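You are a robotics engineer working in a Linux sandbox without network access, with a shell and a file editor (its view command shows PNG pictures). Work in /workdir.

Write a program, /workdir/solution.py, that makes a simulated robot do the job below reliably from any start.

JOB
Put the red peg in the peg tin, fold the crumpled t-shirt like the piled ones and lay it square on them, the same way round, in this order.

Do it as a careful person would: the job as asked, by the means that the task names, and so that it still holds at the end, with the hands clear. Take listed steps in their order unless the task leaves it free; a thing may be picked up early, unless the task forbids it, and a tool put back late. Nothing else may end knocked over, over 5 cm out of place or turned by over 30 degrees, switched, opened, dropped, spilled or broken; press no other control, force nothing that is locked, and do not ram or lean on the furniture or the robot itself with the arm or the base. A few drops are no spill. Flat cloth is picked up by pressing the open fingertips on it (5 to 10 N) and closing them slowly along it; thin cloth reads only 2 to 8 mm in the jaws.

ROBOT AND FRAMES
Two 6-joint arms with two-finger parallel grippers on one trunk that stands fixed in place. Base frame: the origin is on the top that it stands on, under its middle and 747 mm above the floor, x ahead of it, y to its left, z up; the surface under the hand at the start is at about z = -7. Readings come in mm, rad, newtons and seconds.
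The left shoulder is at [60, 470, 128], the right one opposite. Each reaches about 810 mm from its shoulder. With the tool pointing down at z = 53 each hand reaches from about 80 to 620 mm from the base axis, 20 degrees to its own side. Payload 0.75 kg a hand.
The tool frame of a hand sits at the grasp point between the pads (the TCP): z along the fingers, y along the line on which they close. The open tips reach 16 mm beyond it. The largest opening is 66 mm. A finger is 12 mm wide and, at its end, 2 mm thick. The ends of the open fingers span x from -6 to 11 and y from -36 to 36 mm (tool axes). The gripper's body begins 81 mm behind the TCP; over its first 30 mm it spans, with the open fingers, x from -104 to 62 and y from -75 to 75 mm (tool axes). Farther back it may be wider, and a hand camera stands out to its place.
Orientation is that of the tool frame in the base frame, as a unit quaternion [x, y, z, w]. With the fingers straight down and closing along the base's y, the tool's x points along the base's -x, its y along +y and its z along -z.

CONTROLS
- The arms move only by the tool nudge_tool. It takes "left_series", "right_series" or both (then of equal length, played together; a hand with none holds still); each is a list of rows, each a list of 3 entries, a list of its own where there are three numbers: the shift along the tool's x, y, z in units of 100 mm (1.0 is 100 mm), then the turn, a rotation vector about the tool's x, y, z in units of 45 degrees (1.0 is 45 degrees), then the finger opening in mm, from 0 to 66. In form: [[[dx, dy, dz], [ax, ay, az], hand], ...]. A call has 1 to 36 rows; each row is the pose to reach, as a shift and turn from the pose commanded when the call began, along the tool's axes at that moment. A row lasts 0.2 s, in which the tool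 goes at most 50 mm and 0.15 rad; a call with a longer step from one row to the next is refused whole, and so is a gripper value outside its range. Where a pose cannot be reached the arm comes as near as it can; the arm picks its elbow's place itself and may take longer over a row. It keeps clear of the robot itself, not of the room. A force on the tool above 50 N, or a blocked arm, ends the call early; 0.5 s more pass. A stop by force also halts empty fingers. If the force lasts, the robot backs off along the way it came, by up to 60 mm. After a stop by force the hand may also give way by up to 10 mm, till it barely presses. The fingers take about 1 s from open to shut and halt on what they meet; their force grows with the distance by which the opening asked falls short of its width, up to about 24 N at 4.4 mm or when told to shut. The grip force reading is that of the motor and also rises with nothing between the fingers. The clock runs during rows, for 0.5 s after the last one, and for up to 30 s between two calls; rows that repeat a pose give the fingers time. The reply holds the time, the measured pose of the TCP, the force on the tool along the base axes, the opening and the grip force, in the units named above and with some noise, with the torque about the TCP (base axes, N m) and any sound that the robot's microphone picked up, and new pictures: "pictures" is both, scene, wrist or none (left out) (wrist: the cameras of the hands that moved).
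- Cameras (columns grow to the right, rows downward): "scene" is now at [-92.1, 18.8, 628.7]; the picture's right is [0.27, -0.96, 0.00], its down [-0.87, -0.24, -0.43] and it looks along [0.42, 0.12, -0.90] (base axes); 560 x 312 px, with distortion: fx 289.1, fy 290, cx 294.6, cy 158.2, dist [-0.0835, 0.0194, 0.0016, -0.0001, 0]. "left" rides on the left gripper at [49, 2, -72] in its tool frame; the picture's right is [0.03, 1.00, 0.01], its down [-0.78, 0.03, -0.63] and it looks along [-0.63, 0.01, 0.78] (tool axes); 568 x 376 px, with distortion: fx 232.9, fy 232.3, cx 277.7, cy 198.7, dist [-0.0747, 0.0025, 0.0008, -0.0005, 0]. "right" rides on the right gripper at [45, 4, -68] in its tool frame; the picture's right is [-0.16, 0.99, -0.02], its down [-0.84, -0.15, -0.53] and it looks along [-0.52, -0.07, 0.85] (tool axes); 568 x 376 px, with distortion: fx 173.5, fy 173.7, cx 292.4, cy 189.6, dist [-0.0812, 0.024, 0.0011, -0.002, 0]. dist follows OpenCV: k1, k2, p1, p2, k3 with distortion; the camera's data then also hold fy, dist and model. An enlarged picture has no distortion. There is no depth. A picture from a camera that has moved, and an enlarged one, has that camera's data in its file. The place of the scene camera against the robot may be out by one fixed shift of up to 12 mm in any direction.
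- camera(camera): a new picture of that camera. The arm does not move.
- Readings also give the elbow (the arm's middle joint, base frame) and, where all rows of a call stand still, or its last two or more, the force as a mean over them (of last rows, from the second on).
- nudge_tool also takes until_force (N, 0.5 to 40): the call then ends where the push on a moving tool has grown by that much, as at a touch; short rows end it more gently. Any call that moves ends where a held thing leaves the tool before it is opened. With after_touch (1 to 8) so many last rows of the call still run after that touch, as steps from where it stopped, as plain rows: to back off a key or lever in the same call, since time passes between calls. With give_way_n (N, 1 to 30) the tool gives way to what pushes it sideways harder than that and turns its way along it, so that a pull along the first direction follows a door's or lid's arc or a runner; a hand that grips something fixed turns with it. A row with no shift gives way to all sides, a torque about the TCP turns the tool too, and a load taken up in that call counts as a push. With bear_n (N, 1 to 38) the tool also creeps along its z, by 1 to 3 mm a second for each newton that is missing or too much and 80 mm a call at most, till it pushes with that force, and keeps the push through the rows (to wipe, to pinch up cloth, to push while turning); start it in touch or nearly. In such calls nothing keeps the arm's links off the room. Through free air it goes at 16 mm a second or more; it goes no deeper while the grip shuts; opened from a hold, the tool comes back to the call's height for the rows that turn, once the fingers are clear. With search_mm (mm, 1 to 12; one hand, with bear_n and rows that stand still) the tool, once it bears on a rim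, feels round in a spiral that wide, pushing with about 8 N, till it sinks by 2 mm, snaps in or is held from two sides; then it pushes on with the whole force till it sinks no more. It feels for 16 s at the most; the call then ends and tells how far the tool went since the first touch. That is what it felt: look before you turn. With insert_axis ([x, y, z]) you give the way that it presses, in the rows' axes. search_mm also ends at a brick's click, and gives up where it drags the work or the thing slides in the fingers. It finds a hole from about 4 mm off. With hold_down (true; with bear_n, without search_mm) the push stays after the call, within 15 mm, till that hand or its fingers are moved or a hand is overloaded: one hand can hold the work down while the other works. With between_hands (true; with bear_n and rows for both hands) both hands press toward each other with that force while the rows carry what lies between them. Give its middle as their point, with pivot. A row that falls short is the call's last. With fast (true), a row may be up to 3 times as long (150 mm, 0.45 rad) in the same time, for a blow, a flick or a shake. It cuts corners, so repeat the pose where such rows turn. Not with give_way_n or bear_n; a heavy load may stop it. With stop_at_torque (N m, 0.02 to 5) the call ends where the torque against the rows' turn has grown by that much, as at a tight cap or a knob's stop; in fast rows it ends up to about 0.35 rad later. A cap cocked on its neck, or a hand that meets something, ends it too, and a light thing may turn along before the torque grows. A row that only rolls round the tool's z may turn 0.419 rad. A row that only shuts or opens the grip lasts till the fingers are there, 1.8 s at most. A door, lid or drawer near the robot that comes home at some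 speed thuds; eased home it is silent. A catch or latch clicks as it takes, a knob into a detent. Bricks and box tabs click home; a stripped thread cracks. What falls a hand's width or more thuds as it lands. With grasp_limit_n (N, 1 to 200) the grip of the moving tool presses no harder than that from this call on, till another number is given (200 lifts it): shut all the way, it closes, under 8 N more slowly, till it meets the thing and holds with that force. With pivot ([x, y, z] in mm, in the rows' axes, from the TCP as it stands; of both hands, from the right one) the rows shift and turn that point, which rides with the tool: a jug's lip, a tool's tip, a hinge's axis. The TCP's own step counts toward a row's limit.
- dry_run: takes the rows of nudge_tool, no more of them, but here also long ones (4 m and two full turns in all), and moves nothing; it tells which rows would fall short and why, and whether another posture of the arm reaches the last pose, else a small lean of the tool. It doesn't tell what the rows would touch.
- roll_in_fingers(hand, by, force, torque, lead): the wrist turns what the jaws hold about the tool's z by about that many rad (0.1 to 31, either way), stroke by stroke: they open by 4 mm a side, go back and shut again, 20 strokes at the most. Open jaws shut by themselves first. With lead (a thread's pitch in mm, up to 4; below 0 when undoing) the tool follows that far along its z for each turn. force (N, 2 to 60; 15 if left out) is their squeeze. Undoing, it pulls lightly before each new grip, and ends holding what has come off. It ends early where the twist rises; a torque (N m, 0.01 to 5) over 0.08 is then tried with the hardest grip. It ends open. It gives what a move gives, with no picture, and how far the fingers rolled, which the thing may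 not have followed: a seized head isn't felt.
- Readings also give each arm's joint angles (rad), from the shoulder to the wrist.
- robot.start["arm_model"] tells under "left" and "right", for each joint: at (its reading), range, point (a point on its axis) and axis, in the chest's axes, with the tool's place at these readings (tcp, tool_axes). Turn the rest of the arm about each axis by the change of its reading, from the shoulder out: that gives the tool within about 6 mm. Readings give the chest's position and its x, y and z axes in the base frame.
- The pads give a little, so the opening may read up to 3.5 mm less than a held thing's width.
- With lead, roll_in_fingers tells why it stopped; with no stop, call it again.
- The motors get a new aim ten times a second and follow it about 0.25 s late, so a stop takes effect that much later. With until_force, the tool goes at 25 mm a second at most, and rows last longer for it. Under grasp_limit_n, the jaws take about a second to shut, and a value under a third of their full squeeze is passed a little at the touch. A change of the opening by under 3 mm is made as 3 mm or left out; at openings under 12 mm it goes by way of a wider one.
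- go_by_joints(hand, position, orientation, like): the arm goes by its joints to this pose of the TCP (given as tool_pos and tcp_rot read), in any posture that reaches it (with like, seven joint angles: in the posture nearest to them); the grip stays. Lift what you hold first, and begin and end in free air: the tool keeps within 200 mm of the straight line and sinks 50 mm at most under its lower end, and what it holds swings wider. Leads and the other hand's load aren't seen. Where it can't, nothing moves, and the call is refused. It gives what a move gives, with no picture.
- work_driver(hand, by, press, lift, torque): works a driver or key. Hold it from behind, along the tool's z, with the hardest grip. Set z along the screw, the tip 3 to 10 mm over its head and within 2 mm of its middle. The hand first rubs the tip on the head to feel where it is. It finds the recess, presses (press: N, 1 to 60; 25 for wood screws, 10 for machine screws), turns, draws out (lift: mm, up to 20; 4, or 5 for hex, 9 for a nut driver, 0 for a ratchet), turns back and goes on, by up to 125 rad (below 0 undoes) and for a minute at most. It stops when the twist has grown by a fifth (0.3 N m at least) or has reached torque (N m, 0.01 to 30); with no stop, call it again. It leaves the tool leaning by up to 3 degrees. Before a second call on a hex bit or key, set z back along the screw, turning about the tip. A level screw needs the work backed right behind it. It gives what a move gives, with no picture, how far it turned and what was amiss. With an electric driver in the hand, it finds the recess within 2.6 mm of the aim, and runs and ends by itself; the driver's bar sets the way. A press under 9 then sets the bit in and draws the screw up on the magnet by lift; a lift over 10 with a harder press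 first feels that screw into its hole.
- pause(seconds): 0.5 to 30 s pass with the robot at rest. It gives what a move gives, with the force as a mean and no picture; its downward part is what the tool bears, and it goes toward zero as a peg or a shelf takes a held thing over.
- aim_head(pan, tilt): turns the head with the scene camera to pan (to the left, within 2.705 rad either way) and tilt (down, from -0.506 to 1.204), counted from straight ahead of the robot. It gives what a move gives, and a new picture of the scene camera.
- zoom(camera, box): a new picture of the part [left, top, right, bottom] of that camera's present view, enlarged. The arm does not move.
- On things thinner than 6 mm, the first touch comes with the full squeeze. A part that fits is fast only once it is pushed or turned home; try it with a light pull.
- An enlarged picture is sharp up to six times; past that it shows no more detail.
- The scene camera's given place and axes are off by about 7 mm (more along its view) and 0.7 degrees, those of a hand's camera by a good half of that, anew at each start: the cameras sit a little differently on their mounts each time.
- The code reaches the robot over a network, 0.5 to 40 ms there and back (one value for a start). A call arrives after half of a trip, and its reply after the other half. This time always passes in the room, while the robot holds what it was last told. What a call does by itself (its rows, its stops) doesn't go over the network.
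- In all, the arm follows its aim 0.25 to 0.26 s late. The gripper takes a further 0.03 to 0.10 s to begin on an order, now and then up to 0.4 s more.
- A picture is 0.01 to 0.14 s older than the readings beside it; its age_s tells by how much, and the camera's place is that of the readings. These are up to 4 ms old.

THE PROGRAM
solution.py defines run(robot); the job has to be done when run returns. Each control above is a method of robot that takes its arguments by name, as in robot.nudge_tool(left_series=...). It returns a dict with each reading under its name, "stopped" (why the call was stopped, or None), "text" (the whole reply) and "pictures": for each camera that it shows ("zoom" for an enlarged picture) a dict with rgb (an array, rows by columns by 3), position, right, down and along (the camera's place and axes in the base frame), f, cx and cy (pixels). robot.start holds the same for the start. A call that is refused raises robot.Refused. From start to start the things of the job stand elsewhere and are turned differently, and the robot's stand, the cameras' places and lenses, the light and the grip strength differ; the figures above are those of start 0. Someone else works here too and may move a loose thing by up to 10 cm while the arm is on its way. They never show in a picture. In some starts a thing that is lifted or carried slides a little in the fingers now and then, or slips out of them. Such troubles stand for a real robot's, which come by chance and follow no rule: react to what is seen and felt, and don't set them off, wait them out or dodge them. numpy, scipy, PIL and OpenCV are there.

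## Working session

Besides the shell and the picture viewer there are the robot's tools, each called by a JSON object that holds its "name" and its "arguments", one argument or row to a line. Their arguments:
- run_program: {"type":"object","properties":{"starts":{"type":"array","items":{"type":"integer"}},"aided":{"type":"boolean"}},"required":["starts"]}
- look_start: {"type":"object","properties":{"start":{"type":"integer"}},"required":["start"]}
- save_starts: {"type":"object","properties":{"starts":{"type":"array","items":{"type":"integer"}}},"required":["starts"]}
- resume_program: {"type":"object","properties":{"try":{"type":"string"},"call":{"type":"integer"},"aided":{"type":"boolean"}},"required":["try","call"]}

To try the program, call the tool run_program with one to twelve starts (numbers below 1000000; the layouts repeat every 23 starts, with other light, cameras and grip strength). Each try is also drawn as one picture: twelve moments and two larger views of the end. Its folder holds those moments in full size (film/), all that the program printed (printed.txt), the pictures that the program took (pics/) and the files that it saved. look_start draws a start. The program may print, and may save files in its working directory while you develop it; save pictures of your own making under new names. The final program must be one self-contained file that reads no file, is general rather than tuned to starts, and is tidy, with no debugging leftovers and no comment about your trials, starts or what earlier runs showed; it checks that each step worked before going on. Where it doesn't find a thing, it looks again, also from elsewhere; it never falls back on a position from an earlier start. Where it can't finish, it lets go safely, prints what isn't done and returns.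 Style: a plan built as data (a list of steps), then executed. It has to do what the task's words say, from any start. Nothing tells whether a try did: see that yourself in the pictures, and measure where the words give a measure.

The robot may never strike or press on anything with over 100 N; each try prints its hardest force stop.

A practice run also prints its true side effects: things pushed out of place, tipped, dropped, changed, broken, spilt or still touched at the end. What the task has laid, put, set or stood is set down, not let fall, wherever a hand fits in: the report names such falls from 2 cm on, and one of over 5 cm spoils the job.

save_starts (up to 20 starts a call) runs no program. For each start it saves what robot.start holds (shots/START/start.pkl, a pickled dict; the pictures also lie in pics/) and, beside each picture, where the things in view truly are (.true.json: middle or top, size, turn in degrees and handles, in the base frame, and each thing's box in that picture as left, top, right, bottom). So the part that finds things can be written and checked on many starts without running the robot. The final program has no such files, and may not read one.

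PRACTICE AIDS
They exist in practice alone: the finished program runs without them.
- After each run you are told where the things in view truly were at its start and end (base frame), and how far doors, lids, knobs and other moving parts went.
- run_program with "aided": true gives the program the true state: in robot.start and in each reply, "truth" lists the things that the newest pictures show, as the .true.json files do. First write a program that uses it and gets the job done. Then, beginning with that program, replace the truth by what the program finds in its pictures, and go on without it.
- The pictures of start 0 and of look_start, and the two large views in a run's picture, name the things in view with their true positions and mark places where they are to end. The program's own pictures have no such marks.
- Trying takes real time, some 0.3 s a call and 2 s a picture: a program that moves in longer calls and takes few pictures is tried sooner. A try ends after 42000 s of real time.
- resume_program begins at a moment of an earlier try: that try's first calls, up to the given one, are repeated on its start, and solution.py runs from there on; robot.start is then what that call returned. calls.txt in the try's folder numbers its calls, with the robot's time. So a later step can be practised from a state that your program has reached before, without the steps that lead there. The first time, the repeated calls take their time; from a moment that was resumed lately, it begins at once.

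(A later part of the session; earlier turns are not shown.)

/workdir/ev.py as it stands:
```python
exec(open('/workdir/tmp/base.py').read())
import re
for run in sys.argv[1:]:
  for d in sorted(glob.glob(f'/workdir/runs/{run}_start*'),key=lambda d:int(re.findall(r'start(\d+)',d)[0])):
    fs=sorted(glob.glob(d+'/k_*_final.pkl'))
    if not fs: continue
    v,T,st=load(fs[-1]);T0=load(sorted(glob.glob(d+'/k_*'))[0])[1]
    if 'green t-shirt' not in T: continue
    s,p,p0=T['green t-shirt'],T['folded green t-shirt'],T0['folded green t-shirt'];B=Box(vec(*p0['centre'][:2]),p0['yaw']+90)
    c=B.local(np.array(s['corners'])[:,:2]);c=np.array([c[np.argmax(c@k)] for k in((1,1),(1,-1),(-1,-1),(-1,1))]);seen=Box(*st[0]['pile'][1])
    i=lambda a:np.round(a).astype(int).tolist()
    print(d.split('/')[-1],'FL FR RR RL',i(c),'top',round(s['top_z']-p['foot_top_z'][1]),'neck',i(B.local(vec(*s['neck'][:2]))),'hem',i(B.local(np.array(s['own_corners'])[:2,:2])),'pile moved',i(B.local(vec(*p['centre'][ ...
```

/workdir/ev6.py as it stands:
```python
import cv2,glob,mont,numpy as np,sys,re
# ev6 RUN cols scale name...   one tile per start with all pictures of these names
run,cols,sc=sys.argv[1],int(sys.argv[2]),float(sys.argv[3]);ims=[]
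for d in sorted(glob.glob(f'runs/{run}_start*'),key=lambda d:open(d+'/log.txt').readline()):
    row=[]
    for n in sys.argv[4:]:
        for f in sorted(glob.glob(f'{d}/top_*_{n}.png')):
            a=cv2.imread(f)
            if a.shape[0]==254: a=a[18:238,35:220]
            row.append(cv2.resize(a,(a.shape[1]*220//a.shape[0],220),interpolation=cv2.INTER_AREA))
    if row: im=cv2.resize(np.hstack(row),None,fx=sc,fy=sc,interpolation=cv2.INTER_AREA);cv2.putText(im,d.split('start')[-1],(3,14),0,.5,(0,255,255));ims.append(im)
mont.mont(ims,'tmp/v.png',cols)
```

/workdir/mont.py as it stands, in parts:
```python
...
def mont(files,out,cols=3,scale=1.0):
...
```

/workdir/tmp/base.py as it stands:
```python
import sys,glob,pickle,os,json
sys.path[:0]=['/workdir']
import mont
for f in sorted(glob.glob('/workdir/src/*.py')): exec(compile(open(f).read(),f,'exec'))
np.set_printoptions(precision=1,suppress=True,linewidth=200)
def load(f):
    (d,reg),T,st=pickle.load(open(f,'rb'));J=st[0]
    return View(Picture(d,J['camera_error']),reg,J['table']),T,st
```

{"name": "run_program", "arguments": {
  "starts": [488,487,367,460,501,505,494,379,519,508,513,520],
  "aided": true
}}

```text
start 488: the program ran to its end; ended at 301 s after 175 calls; force stops 0; side effects: none; picture: runs/052_start488/film.png
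truly, at the start (base frame, mm): red peg middle [129.0, -20.0, 0.0], turned 166.0 degrees; peg tin top [283.0, -207.0, -4.0], turned -105.0 degrees; green t-shirt middle [121.0, 207.0, 18.0], its own corners (two of the hem, then the upper outer ends) [[136.0, 195.0, -7.0], [122.0, 260.0, -7.0], [113.0, 301.0, -3.0], [160.0, 116.0, -7.0]], the middle of its top edge [157.0, 316.0, -6.0], 24% lying open; blue peg middle [307.0, -189.0, 4.0], turned -105.0 degrees; peg tin middle [283.0, -207.0, 9.0], turned -105.0 degrees; folded green t-shirt middle [39.0, -248.0, 23.0], turned -84.0 degrees; folded green t-shirt middle [50.0, -242.0, 2.0], turned -86.0 degrees
truly, at the end (base frame, mm): red peg middle [274.0, -221.0, 4.0], turned -104.0 degrees; peg tin top [283.0, -207.0, -4.0], turned -105.0 degrees; green t-shirt middle [33.0, -244.0, 50.0], its own corners (two of the hem, then the upper outer ends) [[135.0, -209.0, 38.0], [84.0, -198.0, 36.0], [81.0, -200.0, 35.0], [41.0, -261.0, 51.0]], the middle of its top edge [137.0, -235.0, 69.0], 25% lying open; washing basket middle [364.0, 581.0, 27.0], turned -55.0 degrees; peg tin middle [283.0, -207.0, 9.0], turned -105.0 degrees; blue peg middle [310.0, -190.0, 4.0], turned -101.0 degrees; folded green t-shirt middle [39.0, -248.0, 23.0], turned -84.0 degrees; folded green t-shirt middle [50.0, -242.0, 2.0], turned -86.0 degrees

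start 487: the program ran to its end; ended at 270 s after 161 calls; force stops 0; side effects: none; picture: runs/052_start487/film.png
truly, at the start (base frame, mm): red peg middle [286.0, 109.0, 3.0], turned 86.0 degrees; peg tin top [311.0, -159.0, -1.0], turned -94.0 degrees; green t-shirt middle [151.0, 206.0, 20.0], its own corners (two of the hem, then the upper outer ends) [[170.0, 207.0, -4.0], [116.0, 246.0, -4.0], [82.0, 271.0, 0.0], [240.0, 164.0, -4.0]], the middle of its top edge [105.0, 311.0, -4.0], 24% lying open; blue peg middle [332.0, -136.0, 8.0], turned -94.0 degrees; peg tin middle [311.0, -159.0, 13.0], turned -94.0 degrees; washing basket middle [414.0, 529.0, 30.0], turned 35.0 degrees; folded green t-shirt middle [35.0, -241.0, 26.0], turned -91.0 degrees; folded green t-shirt middle [45.0, -239.0, 5.0], turned -93.0 degrees
truly, at the end (base frame, mm): red peg middle [310.0, -174.0, 8.0], turned 85.0 degrees; peg tin top [311.0, -159.0, -1.0], turned -94.0 degrees; green t-shirt middle [17.0, -238.0, 52.0], its own corners (two of the hem, then the upper outer ends) [[107.0, -186.0, 51.0], [71.0, -220.0, 42.0], [71.0, -195.0, 38.0], [42.0, -266.0, 47.0]], the middle of its top edge [118.0, -254.0, 50.0], 25% lying open; washing basket middle [414.0, 529.0, 30.0], turned 35.0 degrees; peg tin middle [311.0, -159.0, 13.0], turned -94.0 degrees; blue peg middle [332.0, -136.0, 8.0], turned -94.0 degrees; folded green t-shirt middle [35.0, -241.0, 26.0], turned -91.0 degrees; folded green t-shirt middle [45.0, -239.0, 5.0], turned -93.0 degrees

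start 367: the program ran to its end; ended at 272 s after 162 calls; force stops 0; side effects: none; picture: runs/052_start367/film.png
truly, at the start (base frame, mm): red peg middle [296.0, 19.0, 6.0], turned 117.0 degrees; peg tin top [325.0, -211.0, 1.0], turned -71.0 degrees; green t-shirt middle [224.0, 184.0, 23.0], its own corners (two of the hem, then the upper outer ends) [[242.0, 179.0, -1.0], [203.0, 233.0, -1.0], [177.0, 267.0, 3.0], [296.0, 118.0, -2.0]], the middle of its top edge [212.0, 299.0, -1.0], 24% lying open; blue peg middle [334.0, -181.0, 10.0], turned -71.0 degrees; peg tin middle [325.0, -211.0, 14.0], turned -71.0 degrees; folded green t-shirt middle [67.0, -216.0, 29.0], turned -84.0 degrees; folded green t-shirt middle [79.0, -209.0, 7.0], turned -86.0 degrees
truly, at the end (base frame, mm): red peg middle [324.0, -231.0, 10.0], turned 111.0 degrees; peg tin top [323.0, -213.0, 1.0], turned -71.0 degrees; green t-shirt middle [52.0, -216.0, 53.0], its own corners (two of the hem, then the upper outer ends) [[146.0, -147.0, 41.0], [135.0, -217.0, 40.0], [73.0, -192.0, 40.0], [86.0, -225.0, 54.0]], the middle of its top edge [150.0, -224.0, 52.0], 26% lying open; washing basket middle [423.0, 569.0, 31.0], turned 5.0 degrees; peg tin middle [323.0, -213.0, 14.0], turned -71.0 degrees; blue peg middle [332.0, -183.0, 10.0], turned -71.0 degrees; folded green t-shirt middle [67.0, -216.0, 29.0], turned -84.0 degrees; folded green t-shirt middle [79.0, -209.0, 7.0], turned -86.0 degrees

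start 460: the program ran to its end; ended at 401 s after 246 calls; force stops 0; side effects: none; picture: runs/052_start460/film.png
truly, at the start (base frame, mm): red peg middle [97.0, -36.0, 1.0], turned 22.0 degrees; peg tin top [259.0, -184.0, -3.0], turned -94.0 degrees; green t-shirt middle [123.0, 217.0, 18.0], its own corners (two of the hem, then the upper outer ends) [[137.0, 205.0, -6.0], [124.0, 270.0, -6.0], [116.0, 312.0, -2.0], [160.0, 126.0, -6.0]], the middle of its top edge [161.0, 325.0, -6.0], 24% lying open; blue peg middle [279.0, -161.0, 5.0], turned -94.0 degrees; peg tin middle [259.0, -184.0, 10.0], turned -94.0 degrees; folded green t-shirt middle [36.0, -235.0, 24.0], turned -93.0 degrees; folded green t-shirt middle [47.0, -231.0, 3.0], turned -95.0 degrees; washing basket middle [462.0, 547.0, 30.0], turned 11.0 degrees
truly, at the end (base frame, mm): red peg middle [261.0, -205.0, 5.0], turned 90.0 degrees; peg tin top [259.0, -184.0, -3.0], turned -94.0 degrees; green t-shirt middle [24.0, -222.0, 51.0], its own corners (two of the hem, then the upper outer ends) [[123.0, -204.0, 36.0], [111.0, -224.0, 37.0], [40.0, -191.0, 35.0], [48.0, -228.0, 50.0]], the middle of its top edge [127.0, -244.0, 49.0], 27% lying open; washing basket middle [462.0, 547.0, 30.0], turned 11.0 degrees; peg tin middle [259.0, -184.0, 10.0], turned -94.0 degrees; blue peg middle [282.0, -160.0, 5.0], turned -93.0 degrees; folded green t-shirt middle [36.0, -235.0, 24.0], turned -93.0 degrees; folded green t-shirt middle [47.0, -231.0, 3.0], turned -95.0 degrees
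smooth_shoulders: the fingers did not take up the cloth
smooth_shoulders: the fingers did not take up the cloth

start 501: the program ran to its end; ended at 268 s after 164 calls; force stops 0; side effects: none; picture: runs/052_start501/film.png
truly, at the start (base frame, mm): red peg middle [118.0, 27.0, -1.0], turned 6.0 degrees; peg tin top [384.0, -84.0, -5.0], turned -76.0 degrees; green t-shirt middle [117.0, 213.0, 16.0], its own corners (two of the hem, then the upper outer ends) [[133.0, 203.0, -8.0], [111.0, 266.0, -8.0], [97.0, 306.0, -4.0], [167.0, 128.0, -9.0]], the middle of its top edge [140.0, 326.0, -8.0], 24% lying open; blue peg middle [396.0, -55.0, 3.0], turned -76.0 degrees; peg tin middle [384.0, -84.0, 9.0], turned -76.0 degrees; washing basket middle [455.0, 585.0, 26.0], turned -23.0 degrees; folded green t-shirt middle [61.0, -244.0, 22.0], turned -88.0 degrees; folded green t-shirt middle [71.0, -240.0, 1.0], turned -91.0 degrees
truly, at the end (base frame, mm): red peg middle [383.0, -101.0, 3.0], turned 103.0 degrees; peg tin top [384.0, -85.0, -5.0], turned -77.0 degrees; green t-shirt middle [33.0, -246.0, 44.0], its own corners (two of the hem, then the upper outer ends) [[134.0, -176.0, 34.0], [68.0, -226.0, 39.0], [46.0, -198.0, 33.0], [78.0, -250.0, 44.0]], the middle of its top edge [152.0, -266.0, 34.0], 29% lying open; washing basket middle [455.0, 585.0, 26.0], turned -23.0 degrees; folded green t-shirt middle [61.0, -244.0, 22.0], turned -88.0 degrees; folded green t-shirt middle [71.0, -240.0, 1.0], turned -91.0 degrees; peg tin middle [384.0, -85.0, 9.0], turned -77.0 degrees; blue peg middle [400.0, -54.0, 3.0], turned -73.0 degrees
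check_packet: the shirt's rear edge is 26 mm off the pile's

start 505: the program ran to its end; ended at 271 s after 157 calls; force stops 0; side effects: none; picture: runs/052_start505/film.png
truly, at the start (base frame, mm): red peg middle [296.0, 20.0, 5.0], turned 117.0 degrees; peg tin top [325.0, -211.0, 1.0], turned -71.0 degrees; green t-shirt middle [224.0, 184.0, 23.0], its own corners (two of the hem, then the upper outer ends) [[242.0, 179.0, -1.0], [203.0, 234.0, -1.0], [177.0, 267.0, 3.0], [296.0, 118.0, -2.0]], the middle of its top edge [212.0, 299.0, -1.0], 24% lying open; blue peg middle [335.0, -181.0, 9.0], turned -71.0 degrees; peg tin middle [325.0, -211.0, 15.0], turned -71.0 degrees; folded green t-shirt middle [67.0, -216.0, 29.0], turned -84.0 degrees; folded green t-shirt middle [79.0, -209.0, 7.0], turned -86.0 degrees
truly, at the end (base frame, mm): red peg middle [326.0, -230.0, 9.0], turned 113.0 degrees; peg tin top [325.0, -211.0, 1.0], turned -71.0 degrees; green t-shirt middle [46.0, -210.0, 55.0], its own corners (two of the hem, then the upper outer ends) [[119.0, -158.0, 57.0], [96.0, -186.0, 40.0], [64.0, -179.0, 41.0], [79.0, -221.0, 51.0]], the middle of its top edge [144.0, -213.0, 40.0], 28% lying open; washing basket middle [422.0, 570.0, 32.0], turned 5.0 degrees; peg tin middle [325.0, -211.0, 15.0], turned -71.0 degrees; blue peg middle [335.0, -181.0, 9.0], turned -71.0 degrees; folded green t-shirt middle [67.0, -216.0, 29.0], turned -84.0 degrees; folded green t-shirt middle [79.0, -209.0, 7.0], turned -86.0 degrees
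check_packet: the shirt's rear edge is 16 mm off the pile's

start 494: the program ran to its end; ended at 1437 s after 838 calls; force stops 1, the hardest at 60 N; side effects: none; picture: runs/052_start494/film.png
truly, at the start (base frame, mm): red peg middle [401.0, 53.0, 4.0], turned -153.0 degrees; peg tin top [301.0, -204.0, 1.0], turned -103.0 degrees; green t-shirt middle [113.0, 150.0, 22.0], its own corners (two of the hem, then the upper outer ends) [[131.0, 145.0, -2.0], [90.0, 198.0, -2.0], [64.0, 231.0, 2.0], [188.0, 85.0, -3.0]], the middle of its top edge [97.0, 264.0, -2.0], 24% lying open; blue peg middle [325.0, -184.0, 8.0], turned -103.0 degrees; peg tin middle [301.0, -204.0, 14.0], turned -103.0 degrees; folded green t-shirt middle [54.0, -195.0, 28.0], turned -96.0 degrees; folded green t-shirt middle [64.0, -195.0, 7.0], turned -98.0 degrees
truly, at the end (base frame, mm): red peg middle [282.0, -225.0, 8.0], turned -102.0 degrees; peg tin top [299.0, -208.0, 1.0], turned -109.0 degrees; green t-shirt middle [294.0, 108.0, 3.0], its own corners (two of the hem, then the upper outer ends) [[137.0, -39.0, 15.0], [125.0, 243.0, 10.0], [359.0, 302.0, 1.0], [430.0, -53.0, 22.0]], the middle of its top edge [491.0, 108.0, 0.0], 77% lying open; washing basket middle [470.0, 549.0, 30.0], turned 23.0 degrees; peg tin middle [299.0, -208.0, 14.0], turned -109.0 degrees; blue peg middle [309.0, -189.0, 8.0], turned -103.0 degrees; folded green t-shirt middle [54.0, -195.0, 28.0], turned -96.0 degrees; folded green t-shirt middle [64.0, -195.0, 7.0], turned -98.0 degrees
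lay_on_pile: the print does not show on the pile
fold_in_half: the shirt does not lie face up
open_hem: the shirt has not opened
open_hem: the shirt has not opened
open_hem: the shirt has not opened
lay_by_hem: the hem does not lie open
lay_by_hem: the hem does not lie open
fold_in_half: the shirt does not lie face up
open_hem: the shirt has not opened
open_hem: the shirt has not opened
fold_in_half: the shirt does not lie face up
lay_by_hem: the hem does not lie open
fold_in_half: the shirt does not lie face up
lay_by_hem: the hem does not lie open
fold_in_half: an edge of the shirt is not where it should be
fold_in_half: the shirt does not lie face up

start 379: the program ran to its end; ended at 278 s after 163 calls; force stops 0; side effects: none; picture: runs/052_start379/film.png
truly, at the start (base frame, mm): red peg middle [401.0, 53.0, 4.0], turned -153.0 degrees; peg tin top [301.0, -204.0, 1.0], turned -103.0 degrees; green t-shirt middle [113.0, 150.0, 22.0], its own corners (two of the hem, then the upper outer ends) [[131.0, 145.0, -2.0], [90.0, 198.0, -2.0], [64.0, 231.0, 2.0], [188.0, 85.0, -3.0]], the middle of its top edge [97.0, 264.0, -2.0], 24% lying open; blue peg middle [325.0, -184.0, 8.0], turned -103.0 degrees; peg tin middle [301.0, -204.0, 14.0], turned -103.0 degrees; folded green t-shirt middle [54.0, -195.0, 28.0], turned -96.0 degrees; folded green t-shirt middle [64.0, -195.0, 7.0], turned -98.0 degrees; washing basket middle [470.0, 549.0, 30.0], turned 23.0 degrees
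truly, at the end (base frame, mm): red peg middle [290.0, -220.0, 8.0], turned -98.0 degrees; peg tin top [296.0, -202.0, 1.0], turned -103.0 degrees; green t-shirt middle [48.0, -188.0, 52.0], its own corners (two of the hem, then the upper outer ends) [[152.0, -159.0, 44.0], [128.0, -187.0, 43.0], [109.0, -161.0, 39.0], [30.0, -210.0, 58.0]], the middle of its top edge [152.0, -208.0, 44.0], 27% lying open; washing basket middle [470.0, 549.0, 30.0], turned 23.0 degrees; peg tin middle [296.0, -202.0, 14.0], turned -103.0 degrees; blue peg middle [320.0, -183.0, 8.0], turned -103.0 degrees; folded green t-shirt middle [54.0, -195.0, 28.0], turned -96.0 degrees; folded green t-shirt middle [64.0, -195.0, 7.0], turned -98.0 degrees

start 519: the program ran to its end; ended at 349 s after 195 calls; force stops 0; side effects: none; picture: runs/052_start519/film.png
truly, at the start (base frame, mm): red peg middle [318.0, -11.0, 6.0], turned -63.0 degrees; peg tin top [234.0, -275.0, 3.0], turned -106.0 degrees; green t-shirt middle [171.0, 163.0, 24.0], its own corners (two of the hem, then the upper outer ends) [[190.0, 162.0, 0.0], [142.0, 208.0, 0.0], [111.0, 237.0, 4.0], [254.0, 110.0, -1.0]], the middle of its top edge [140.0, 274.0, 0.0], 24% lying open; blue peg middle [259.0, -255.0, 11.0], turned -106.0 degrees; peg tin middle [234.0, -275.0, 17.0], turned -106.0 degrees; folded green t-shirt middle [-18.0, -229.0, 29.0], turned -91.0 degrees; folded green t-shirt middle [-5.0, -222.0, 8.0], turned -93.0 degrees
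truly, at the end (base frame, mm): red peg middle [230.0, -290.0, 11.0], turned -106.0 degrees; peg tin top [236.0, -277.0, 3.0], turned -106.0 degrees; green t-shirt middle [-41.0, -228.0, 56.0], its own corners (two of the hem, then the upper outer ends) [[63.0, -198.0, 41.0], [36.0, -225.0, 41.0], [-35.0, -208.0, 41.0], [-19.0, -244.0, 61.0]], the middle of its top edge [60.0, -249.0, 49.0], 27% lying open; washing basket middle [459.0, 440.0, 32.0], turned -22.0 degrees; peg tin middle [236.0, -277.0, 17.0], turned -106.0 degrees; blue peg middle [266.0, -258.0, 11.0], turned -104.0 degrees; folded green t-shirt middle [-18.0, -229.0, 29.0], turned -91.0 degrees; folded green t-shirt middle [-5.0, -222.0, 8.0], turned -93.0 degrees
check_packet: the shirt's rear edge is 15 mm off the pile's

start 508: the program ran to its end; ended at 771 s after 418 calls; force stops 0; side effects: none; picture: runs/052_start508/film.png
truly, at the start (base frame, mm): red peg middle [186.0, 58.0, 6.0], turned -177.0 degrees; peg tin top [360.0, -199.0, 2.0], turned -96.0 degrees; green t-shirt middle [171.0, 227.0, 24.0], its own corners (two of the hem, then the upper outer ends) [[190.0, 226.0, -1.0], [140.0, 270.0, -1.0], [108.0, 298.0, 3.0], [256.0, 177.0, -1.0]], the middle of its top edge [136.0, 336.0, -1.0], 24% lying open; blue peg middle [380.0, -175.0, 10.0], turned -96.0 degrees; peg tin middle [360.0, -199.0, 14.0], turned -96.0 degrees; folded green t-shirt middle [103.0, -227.0, 29.0], turned -89.0 degrees; folded green t-shirt middle [113.0, -227.0, 8.0], turned -92.0 degrees; washing basket middle [375.0, 636.0, 34.0], turned 4.0 degrees
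truly, at the end (base frame, mm): red peg middle [355.0, -211.0, 10.0], turned -97.0 degrees; peg tin top [361.0, -201.0, 2.0], turned -98.0 degrees; green t-shirt middle [96.0, -222.0, 55.0], its own corners (two of the hem, then the upper outer ends) [[195.0, -196.0, 41.0], [169.0, -201.0, 41.0], [120.0, -185.0, 40.0], [92.0, -238.0, 48.0]], the middle of its top edge [177.0, -210.0, 45.0], 25% lying open; washing basket middle [375.0, 636.0, 34.0], turned 4.0 degrees; peg tin middle [361.0, -201.0, 14.0], turned -98.0 degrees; folded green t-shirt middle [103.0, -227.0, 29.0], turned -89.0 degrees; blue peg middle [385.0, -178.0, 10.0], turned -97.0 degrees; folded green t-shirt middle [113.0, -227.0, 8.0], turned -92.0 degrees
fold_in_half: the shirt does not lie face up
lay_on_pile: the right hand has no hold
open_hem: the shirt has not opened
fold_in_half: the shirt does not lie face up

start 513: the program ran to its end; ended at 1047 s after 607 calls; force stops 0; side effects: none; picture: runs/052_start513/film.png
truly, at the start (base frame, mm): red peg middle [196.0, 18.0, 5.0], turned -34.0 degrees; peg tin top [268.0, -249.0, 1.0], turned -118.0 degrees; green t-shirt middle [102.0, 216.0, 23.0], its own corners (two of the hem, then the upper outer ends) [[120.0, 216.0, -1.0], [69.0, 259.0, -1.0], [37.0, 286.0, 3.0], [188.0, 169.0, -2.0]], the middle of its top edge [63.0, 325.0, -1.0], 24% lying open; blue peg middle [297.0, -235.0, 9.0], turned -118.0 degrees; peg tin middle [268.0, -249.0, 14.0], turned -118.0 degrees; folded green t-shirt middle [19.0, -199.0, 29.0], turned -93.0 degrees; folded green t-shirt middle [29.0, -195.0, 8.0], turned -96.0 degrees
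truly, at the end (base frame, mm): red peg middle [250.0, -252.0, 9.0], turned 63.0 degrees; peg tin top [265.0, -249.0, 1.0], turned -118.0 degrees; green t-shirt middle [220.0, 162.0, 10.0], its own corners (two of the hem, then the upper outer ends) [[98.0, 191.0, 13.0], [249.0, -63.0, 7.0], [127.0, 0.0, 12.0], [221.0, 387.0, 27.0]], the middle of its top edge [262.0, 180.0, 21.0], 44% lying open; peg tin middle [265.0, -249.0, 14.0], turned -118.0 degrees; blue peg middle [296.0, -235.0, 9.0], turned -116.0 degrees; washing basket middle [483.0, 600.0, 35.0], turned -4.0 degrees; folded green t-shirt middle [19.0, -199.0, 29.0], turned -93.0 degrees; folded green t-shirt middle [29.0, -195.0, 8.0], turned -96.0 degrees
check_packet: test
lay_by_hem: the hem does not lie open
take_sleeves: no tip of the shirt sticks out
lay_by_hem: the hem does not lie open
open_hem: the shirt has not opened
open_hem: the shirt has not opened
lay_by_hem: the hem does not lie open
lay_by_hem: the hem does not lie open
lay_by_hem: the hem does not lie open
fold_in_half: the shirt does not lie face up
lay_by_hem: the hem does not lie open

start 520: the program ran to its end; ended at 2246 s after 1270 calls; force stops 0; side effects: none; picture: runs/052_start520/film.png
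truly, at the start (base frame, mm): red peg middle [355.0, -21.0, 3.0], turned -76.0 degrees; peg tin top [333.0, -197.0, 0.0], turned -96.0 degrees; green t-shirt middle [205.0, 146.0, 21.0], its own corners (two of the hem, then the upper outer ends) [[220.0, 135.0, -3.0], [204.0, 199.0, -3.0], [193.0, 240.0, 1.0], [248.0, 57.0, -4.0]], the middle of its top edge [237.0, 256.0, -3.0], 24% lying open; blue peg middle [353.0, -174.0, 8.0], turned -96.0 degrees; peg tin middle [333.0, -197.0, 14.0], turned -96.0 degrees; folded green t-shirt middle [94.0, -218.0, 27.0], turned -92.0 degrees; folded green t-shirt middle [104.0, -218.0, 5.0], turned -95.0 degrees; washing basket middle [448.0, 605.0, 33.0], turned 10.0 degrees
truly, at the end (base frame, mm): red peg middle [321.0, -215.0, 8.0], turned -108.0 degrees; peg tin top [328.0, -205.0, 0.0], turned -103.0 degrees; green t-shirt middle [324.0, 201.0, 5.0], its own corners (two of the hem, then the upper outer ends) [[136.0, 272.0, 7.0], [207.0, 393.0, 14.0], [449.0, 339.0, -2.0], [286.0, -51.0, 4.0]], the middle of its top edge [478.0, 112.0, -1.0], 74% lying open; washing basket middle [448.0, 605.0, 33.0], turned 10.0 degrees; peg tin middle [328.0, -205.0, 14.0], turned -103.0 degrees; blue peg middle [357.0, -183.0, 8.0], turned -105.0 degrees; folded green t-shirt middle [92.0, -220.0, 27.0], turned -92.0 degrees; folded green t-shirt middle [104.0, -218.0, 5.0], turned -95.0 degrees
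lay_on_pile: the print does not show on the pile
lay_by_hem: the sleeves were in the wrong hands
open_hem: the shirt has not opened
lay_on_pile: the print does not show on the pile
open_hem: the shirt has not opened
lay_by_hem: the sleeves were in the wrong hands
lay_on_pile: the print does not show on the pile
fold_in_half: the shirt does not lie face up
check_packet: test
lay_by_sleeves: the right hand has no hold
take_sleeves: the fingers did not take up the cloth
lay_by_hem: the hem does not lie open
fold_in_half: the shirt does not lie face up
lay_on_pile: the print does not show on the pile
take_sleeves: the fingers did not take up the cloth
lay_by_hem: the sleeves were in the wrong hands
open_hem: the shirt has not opened
lay_by_hem: the sleeves were in the wrong hands
lay_by_hem: the hem does not lie open
```

```bash
cd /workdir; python3 ev.py 052 | cut -c1-220; for d in runs/052_start*; do echo $d; grep -h 'pull\|length\|drape [0-9]\|overhang\|^short' $d/log.txt | tr -d "'" | sed 's/np.float64//g; s/^ *//' | cut -c1-90 | tr '\n' ';'; grep -A16 '^   length' $d/log.txt | grep bite | tr -d "'" | tr '\n' ';'; echo; done; python3 ev6.py 052 3 1.0 final side
```

```text
052_start367 FL FR RR RL [[79, 96], [87, -96], [-125, -67], [-102, 81]] top 38 neck [82, -17] hem [[86, 60], [68, -8]] pile moved [0, 0] 0.0 seen [-1, 0] 0 {'spread': 8, 'pmax': 25, 'force': 9}
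052_start379 FL FR RR RL [[106, 80], [105, -73], [-93, -65], [-104, 92]] top 46 neck [99, -3] hem [[94, 46], [73, 16]] pile moved [0, 0] 0.0 seen [-1, -3] 0 {'spread': 16, 'pmax': 25, 'force': 9}
052_start460 FL FR RR RL [[102, 92], [84, -90], [-93, -76], [-108, 97]] top 55 neck [91, -4] hem [[85, 36], [74, 15]] pile moved [0, 0] 0.0 seen [2, 3] 0 {'spread': 16, 'pmax': 25, 'force': 9}
052_start487 FL FR RR RL [[89, 87], [83, -73], [-124, -67], [-110, 82]] top 47 neck [83, -12] hem [[71, 56], [36, 22]] pile moved [0, 0] 0.0 seen [-2, -9] 0 {'spread': 16, 'pmax': 35, 'force': 9}
052_start488 FL FR RR RL [[94, 88], [93, -77], [-96, -80], [-105, 72]] top 52 neck [99, 3] hem [[100, 29], [50, 45]] pile moved [0, 0] 0.0 seen [3, 3] 0 {'spread': 8, 'pmax': 35, 'force': 9}
052_start501 FL FR RR RL [[82, 91], [106, -77], [-136, -80], [-110, 85]] top 39 neck [90, -25] hem [[75, 65], [8, 18]] pile moved [0, 0] 0.0 seen [4, 0] 0 {'spread': 8, 'pmax': 35, 'force': 9}
052_start505 FL FR RR RL [[89, 97], [79, -89], [-109, -76], [-112, 85]] top 58 neck [77, -5] hem [[58, 52], [32, 27]] pile moved [0, 0] 0.0 seen [-1, 1] 0 {'spread': 16, 'pmax': 35, 'force': 9}
052_start508 FL FR RR RL [[112, 73], [96, -70], [-97, -64], [-96, 94]] top 53 neck [74, 16] hem [[93, 29], [66, 25]] pile moved [0, 0] 0.0 seen [4, 1] 0 {'spread': 16, 'pmax': 35, 'force': 9, 'wrong': 170}
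052_start513 FL FR RR RL [[91, 111], [128, -65], [-99, -81], [-108, 88]] top 39 neck [114, 15] hem [[79, 41], [71, -5]] pile moved [0, 0] 0.0 seen [4, 10] -1 {'spread': 8, 'pmax': 25, 'force': 9, 'reject': 1}
052_start519 FL FR RR RL [[97, 85], [77, -90], [-120, -76], [-110, 82]] top 52 neck [78, -19] hem [[80, 32], [54, 5]] pile moved [0, 0] 0.0 seen [4, 0] 0 {'spread': 8, 'pmax': 35, 'force': 9, 'lobe': 215}
052_start520 FL FR RR RL [[101, 88], [128, -86], [-64, -83], [-107, 69]] top 50 neck [117, -8] hem [[73, 14], [62, 22]] pile moved [1, 0] 0.0 seen [7, -1] 0 {'spread': 16, 'pmax': 25, 'force': 9, 'reject': 1}
runs/052_start367
peg Box(centre=array([297.5,  17.5]), yaw=115, length=70.0, width=20.0) 0.2922091782093048;peg Box(centre=array([297.5,  17.5]), yaw=115, length=70.0, width=20.0) 0.3036636412143707;lane Box(centre=array([345.,  95.]), yaw=0, length=0.0, width=0.0) 190;pull {left: (183, 25), right: (195, 25)};length 218 49;drape 68 11 short by 5 -3 [6.7, 4.2];overhang {front: -16, rear: 9, right: 6, left: 6} [-28. -14.];   bite 3 {left: 3.6, right: 4.6};   bite 2 {left: 7.0};
runs/052_start379
peg Box(centre=array([402.5,  49. ]), yaw=30, length=70.0, width=20.0) 0.24081236124038696;peg Box(centre=array([401.,  49.]), yaw=30, length=70.0, width=20.0) 0.2691307067871094;lane Box(centre=array([345.,  95.]), yaw=0, length=0.0, width=0.0) 190;pull {left: (202, 25), right: (195, 25)};length 219 48;drape 68 11 short by 7 0 [4.3, 3.0];overhang {front: -6, rear: 0, right: 0, left: 1} [-17. -12.];   bite 3 {left: 6.2, right: 3.8};
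runs/052_start460
peg Box(centre=array([101., -35.]), yaw=20, length=70.0, width=20.0) 0.32878872752189636;peg Box(centre=array([101., -35.]), yaw=20, length=70.0, width=20.0) 0.32160958647727966;lane Box(centre=array([345.,  95.]), yaw=0, length=0.0, width=0.0) 190;pull {left: (238, 5), right: (186, 25)};length 218 46;drape 68 11 short by 4 -7 [6.1, 6.5];overhang {front: -8, rear: -2, right: 10, left: 12} [-22.   1.];   bite 3 {left: 6.5, right: 7.1};
runs/052_start487
peg Box(centre=array([285.5, 100. ]), yaw=85, length=70.0, width=20.0) 0.3293794095516205;peg Box(centre=array([284. ,  98.5]), yaw=85, length=70.0, width=20.0) 0.32122379541397095;lane Box(centre=array([345.,  95.]), yaw=0, length=0.0, width=0.0) 190;pull {left: (203, 29), right: (227, 5)};length 227 47;drape 68 11 short by -8 -11 [5.8, 4.4];drape 53 13 short by -2 2 [5.8, 3.7];overhang {front: -15, rear: 13, right: 5, left: 9} [-19.  -6.];   bite 3 {left: 6.5, right: 6.5};
runs/052_start488
peg Box(centre=array([132.5, -15.5]), yaw=165, length=70.0, width=20.0) 0.2965745627880096;peg Box(centre=array([132.5, -15.5]), yaw=165, length=70.0, width=20.0) 0.3088341951370239;lane Box(centre=array([345.,  95.]), yaw=0, length=0.0, width=0.0) 190;pull {left: (207, 25), right: (203, 29)};length 225 52;drape 68 11 short by -4 -10 [6.0, 6.6];drape 56 14 short by -4 -11 [5.7, 3.9];drape 44 17 short by -1 6 [3.9, 3.6];overhang {front: -4, rear: -4, right: 5, left: 10} [-3. -7.];   bite 3 {left: 6.6, right: 7.5};
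runs/052_start494
peg Box(centre=array([405.5,  47.5]), yaw=25, length=70.0, width=20.0) 0.27501732110977173;peg Box(centre=array([404. ,  47.5]), yaw=30, length=70.0, width=20.0) 0.28233087062835693;lane Box(centre=array([345.,  95.]), yaw=0, length=0.0, width=0.0) 190;pull {left: (176, 25), right: (219, 13)};length 227 53;lane Box(centre=array([345.,  95.]), yaw=0, length=0.0, width=0.0) 190;lane Box(centre=array([345.,  95.]), yaw=0, length=0.0, width=0.0) 190;lane Box(centre=array([345.,  95.]), yaw=0, length=0.0, width=0.0) 190;lane Box(centre=array([345.,  95.]), yaw=0, length=0.0, width=0.0) 190;lane Box(centre=array([345.,  95.]), yaw=0, length=0.0, width=0.0) 190;lane Box(centre=array([345.,  95.]), yaw=0, length=0.0, width=0.0) 190;   bite 3 {left: 6.1, right: 3.9};
runs/052_start501
peg Box(centre=array([120.5,  25. ]), yaw=5, length=70.0, width=20.0) 0.2815041244029999;peg Box(centre=array([120.5,  25. ]), yaw=5, length=70.0, width=20.0) 0.28943192958831787;lane Box(centre=array([345.,  75.]), yaw=-4, length=0.0, width=0.0) 190;pull {left: (185, 35), right: (192, 35)};length 229 53;drape 68 11 short by 6 15 [6.0, 3.9];drape 84 7 short by -3 0 [6.0, 3.6];overhang {front: -16, rear: 26, right: 4, left: 7} [-22. -22.];   bite 3 {left: 6.2, right: 4.7};
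runs/052_start505
peg Box(centre=array([296. ,  20.5]), yaw=115, length=70.0, width=20.0) 0.3209116458892822;peg Box(centre=array([296. ,  20.5]), yaw=115, length=70.0, width=20.0) 0.3249302506446838;lane Box(centre=array([345.,  95.]), yaw=0, length=0.0, width=0.0) 190;pull {left: (207, 25), right: (212, 20)};length 231 51;drape 68 11 short by 4 -4 [4.7, 6.2];overhang {front: -17, rear: 16, right: 6, left: 8} [-20.  -4.];   bite 3 {left: 6.2, right: 6.6};
runs/052_start508
peg Box(centre=array([189.5,  55. ]), yaw=0, length=70.0, width=20.0) 0.3061964213848114;peg Box(centre=array([189.5,  55. ]), yaw=0, length=70.0, width=20.0) 0.3144190013408661;lane Box(centre=array([345.,  95.]), yaw=0, length=0.0, width=0.0) 190;lane Box(centre=array([345.,  95.]), yaw=0, length=0.0, width=0.0) 190;pull {left: (180, 35), right: (213, 19)};length 224 49;lane Box(centre=array([345.,  95.]), yaw=0, length=0.0, width=0.0) 190;lane Box(centre=array([345.,  95.]), yaw=0, length=0.0, width=0.0) 190;pull {left: (189, 35), right: (228, 5)};length 226 52;drape 68 11 short by 4 5 [6.4, 4.6];overhang {front: -7, rear: 1, right: 3, left: 6} [-13.  -9.];   bite 3 {left: 7.2, right: 6.7};   bite 3 {left: 7.0, right: 7.0};
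runs/052_start513
peg Box(centre=array([201.5,  20.5]), yaw=145, length=70.0, width=20.0) 0.3331336677074432;peg Box(centre=array([201.5,  20.5]), yaw=145, length=70.0, width=20.0) 0.3298930823802948;lane Box(centre=array([345.,  95.]), yaw=0, length=0.0, width=0.0) 190;pull {left: (191, 25), right: (214, 18)};length 230 51;drape 68 11 short by 20 19 [5.0, 4.5];drape 98 11 short by 12 0 [5.0, 4.2];drape 108 17 short by 5 6 [5.0, 4.2];overhang {front: 15, rear: -5, right: -3, left: 10} [-1.  0.];lane Box(centre=array([345.,  95.]), yaw=0, length=0.0, width=0.0) 190;   bite 3 {left: 6.2, right: 3.1};   bite 2 {right: 5.0};
runs/052_start519
peg Box(centre=array([321.5, -12.5]), yaw=120, length=70.0, width=20.0) 0.3263628184795379;peg Box(centre=array([321.5, -11. ]), yaw=120, length=70.0, width=20.0) 0.3245127201080322;lane Box(centre=array([345.,  45.]), yaw=-4, length=0.0, width=0.0) 190;pull {left: (215, 17), right: (201, 31)};length 219 50;drape 68 11 short by 18 18 [4.4, 6.3];drape 97 11 short by 9 9 [4.4, 5.9];drape 112 10 short by -8 -8 [4.1, 3.7];overhang {front: -12, rear: 15, right: 12, left: 7} [-24.  -7.];   bite 3 {left: 6.3, right: 7.0};
runs/052_start520
peg Box(centre=array([359. , -24.5]), yaw=105, length=70.0, width=20.0) 0.3085419237613678;peg Box(centre=array([359. , -24.5]), yaw=105, length=70.0, width=20.0) 0.2991979420185089;lane Box(centre=array([345.,  95.]), yaw=0, length=0.0, width=0.0) 190;pull {left: (204, 25), right: (204, 25)};length 231 51;lane Box(centre=array([345.,  95.]), yaw=0, length=0.0, width=0.0) 190;pull {left: (232, 5), right: (194, 25)};length 232 52;lane Box(centre=array([345.,  95.]), yaw=0, length=0.0, width=0.0) 190;pull {left: (229, 5), right: (216, 16)};length 228 51;lane Box(centre=array([345.,  95.]), yaw=0, length=0.0, width=0.0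) 190;lane Box(centre=array([345.,  95.]), yaw=0, length=0.0, width=0.0) 190;pull {left: (214, 18), right: (193, 25)};length 231 50;drape 68 11 short by 0 -14 [6.5, 4.0];drape 57 17 short by 5 -4 [6.2, 3.7];overhang {front: 18, rear: 3, right: 7, left: 4} [  9. -24.];lane Box(centre=array([345.,  95.]), yaw=0, length=0.0, width=0.0) 190;lane Box(centre=array([345.,  95.]), yaw=0, length=0.0, width=0.0) 190;pull {left: (220, 12), right: (223, 9)};length 230 52;   bite 3 {left: 6.2, right: 2.8};   bite 2 {right: 4.0};   bite 3 {left: 4.3, right: 3.4};   bite 2 {left: 5.9};   bite 3 {left: 4.7, right: 4.0};   bite 3 {left: 6.8, right: 4.7};   bite 3 {left: 6.5, right: 4.7};
```

View /workdir/tmp/v.png

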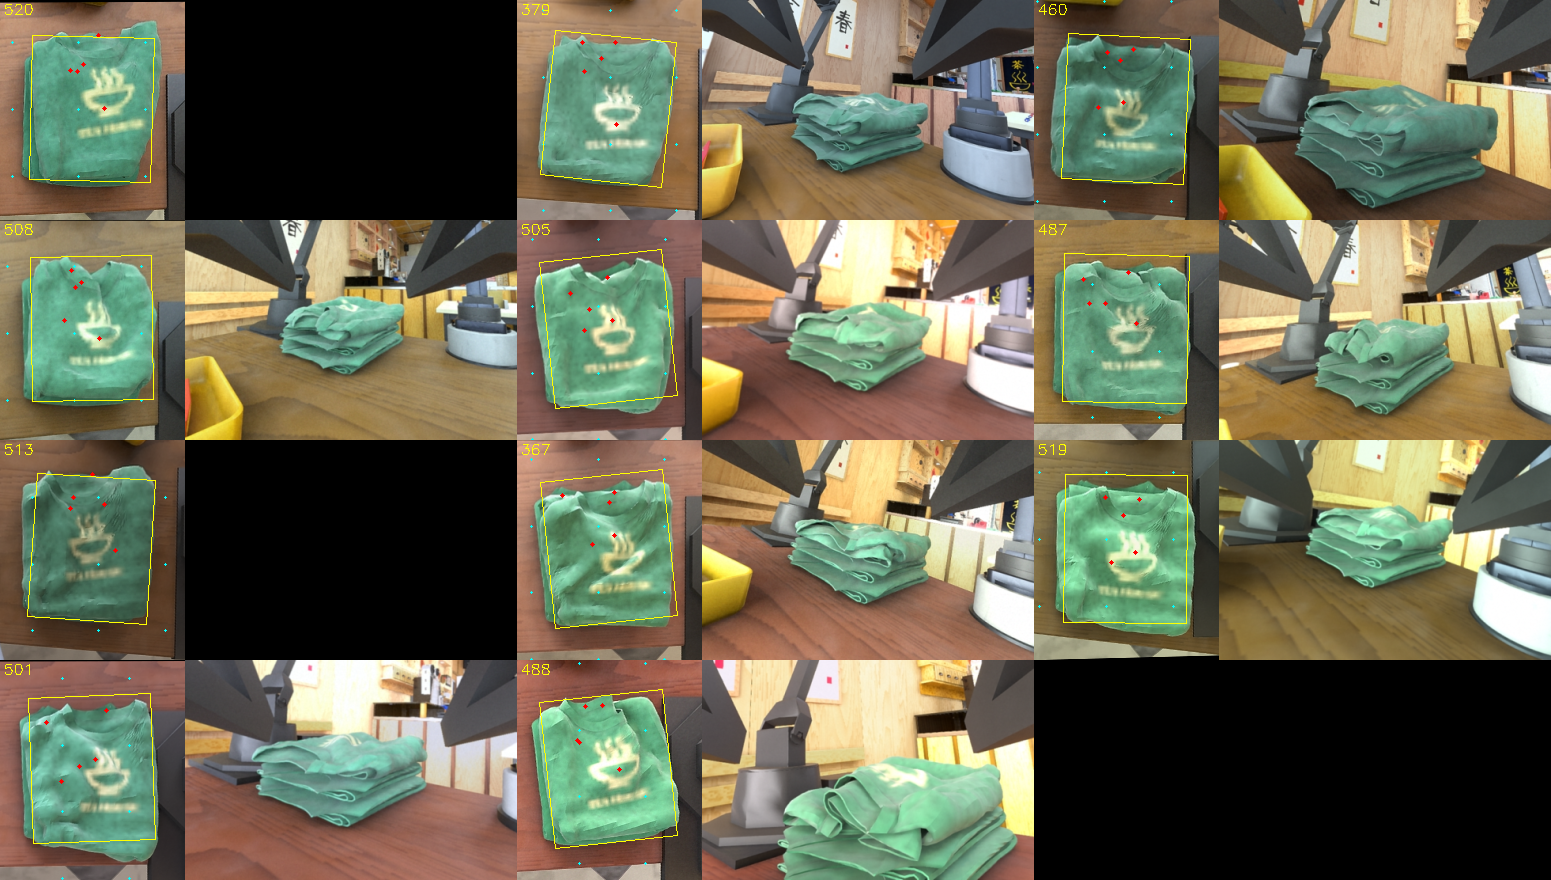

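```bash
cd /workdir; cat > ev8.py <<'E'
import cv2,glob,mont,sys,re
# ev8 dir first last cols height [names]: pictures of a try in order
d,a,b,cols,H=sys.argv[1],*map(int,sys.argv[2:6]);ims=[]
for f in sorted(glob.glob(f'runs/{d}/top_*'),key=lambda f:int(f.split('top_')[1].split('_')[0])):
    n=f.split('top_')[1][:-4]
    if not a<=int(n.split('_')[0])<=b or sys.argv[6:] and n.split('_',1)[1] not in sys.argv[6:]: continue
    im=cv2.imread(f);im=cv2.resize(im,(im.shape[1]*H//im.shape[0],H),interpolation=cv2.INTER_AREA);cv2.putText(im,n,(3,14),0,.45,(0,255,255));ims.append(im)
mont.mont(ims,'tmp/v.png',cols)
E
python3 ev8.py 052_start513 16 99 8 180 take_sleeves open_hem lay_by_hem fold_in_half; grep 'shirt take\|shirt open\|shirt lay_by\|TROU\|^hem' runs/052_start513/log.txt | sed 's/array//g; s/, /,/g' | tail -n +8 | cut -c1-130 | head -40
```

```text
TROUBLE check_packet test
   shirt take_sleeves [[498,79,8],[472,75,4],[352,15,1],[506,117,47],[327,4,24]] 0.28 68.0
   shirt take_sleeves [[455,137,206],[511,127,181],[365,20,2],[438,202,-2],[340,79,6]] 0.23 345.0
   shirt open_hem [[282,262,-1],[329,248,2],[401,-27,6],[268,-50,-2],[186,-110,16]] 0.63 41.0
hem [([263.5,139. ]),([ 220.,-116.])] 95793.75
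   shirt lay_by_hem [[310,221,3],[253,254,-1],[287,47,28],[289,-67,20],[180,-139,21]] 0.44 51.0
hem [([212.5,122.5]),([ 119.5,-155. ])] 64650.375
TROUBLE lay_by_hem the hem does not lie open
   shirt take_sleeves [[310,221,3],[253,254,-1],[287,47,28],[289,-67,20],[180,-139,21]] 0.44 51.0
   shirt take_sleeves [[541,175,6],[558,169,-1],[604,110,284],[576,61,300],[480,133,331]] 0.1 387.0
TROUBLE take_sleeves no tip of the shirt sticks out
   shirt take_sleeves [[476,133,2],[487,152,5],[325,3,3],[259,-7,5],[234,115,18]] 0.26 80.0
   shirt take_sleeves [[482,94,176],[496,110,260],[335,137,20],[494,144,-1],[357,119,1]] 0.21 361.0
   shirt open_hem [[338,263,0],[241,263,-1],[125,11,0],[500,58,7],[298,-96,10]] 0.66 47.0
hem [([199.,181.]),([314.5,-54.5])] 99852.75
   shirt lay_by_hem [[308,178,11],[293,254,1],[487,141,-1],[209,-128,18],[367,-82,10]] 0.66 46.0
hem [([307. , 89.5]),([ 245.5,-131. ])] 102367.125
TROUBLE lay_by_hem the hem does not lie open
   shirt take_sleeves [[308,178,11],[293,254,1],[487,141,-1],[209,-128,18],[367,-82,10]] 0.66 46.0
   shirt take_sleeves [[477,139,19],[441,139,-1],[440,7,-1],[488,123,327],[423,132,115]] 0.2 358.0
   shirt open_hem [[341,23,7],[269,-54,4],[353,-115,7],[194,291,13],[353,138,-1]] 0.45 46.0
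hem [([145.,142.]),([ 170.5,-191. ])] 68060.25
TROUBLE open_hem the shirt has not opened
   shirt take_sleeves [[341,23,7],[269,-54,4],[353,-115,7],[194,291,13],[353,138,-1]] 0.45 46.0
   shirt take_sleeves [[479,187,50],[451,72,-1],[494,70,-1],[473,136,331],[561,153,182]] 0.16 353.0
   shirt open_hem [[356,39,-1],[240,-150,-1],[348,-129,5],[167,289,8],[305,108,3]] 0.46 41.0
hem [([190. , 14.5]),([ 161.5,-209. ])] 67803.75
TROUBLE open_hem the shirt has not opened
   shirt take_sleeves [[356,39,-1],[240,-150,-1],[348,-129,5],[167,289,8],[305,108,3]] 0.46 41.0
   shirt take_sleeves [[521,78,84],[498,80,326],[574,165,75],[451,91,-2],[440,149,-1]] 0.16 357.0
   shirt open_hem [[418,152,10],[171,161,24],[345,67,-1],[348,-138,-1],[202,-115,6]] 0.57 36.0
hem [([244., 97.]),([ 184. ,-228.5])] 84352.5
   shirt lay_by_hem [[216,240,12],[294,197,-1],[447,-92,10],[302,-45,8],[197,-99,10]] 0.58 40.0
hem [([170.5,178. ]),([ 268.,-176.])] 88074.0
TROUBLE lay_by_hem the hem does not lie open
   shirt take_sleeves [[216,240,12],[294,197,-1],[447,-92,10],[302,-45,8],[197,-99,10]] 0.58 40.0
   shirt take_sleeves [[493,124,332],[433,106,139],[515,134,-1],[530,75,11],[374,81,11]] 0.14 349.0
   shirt open_hem [[207,290,13],[374,204,10],[378,-119,1],[365,3,3],[177,-124,12]] 0.56 27.0
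hem [([188.5,151. ]),([ 197.5,-195.5])] 83368.125
   shirt lay_by_hem [[159,287,10],[324,164,16],[210,-150,20],[425,191,-1],[383,-43,0]] 0.59 36.0
```

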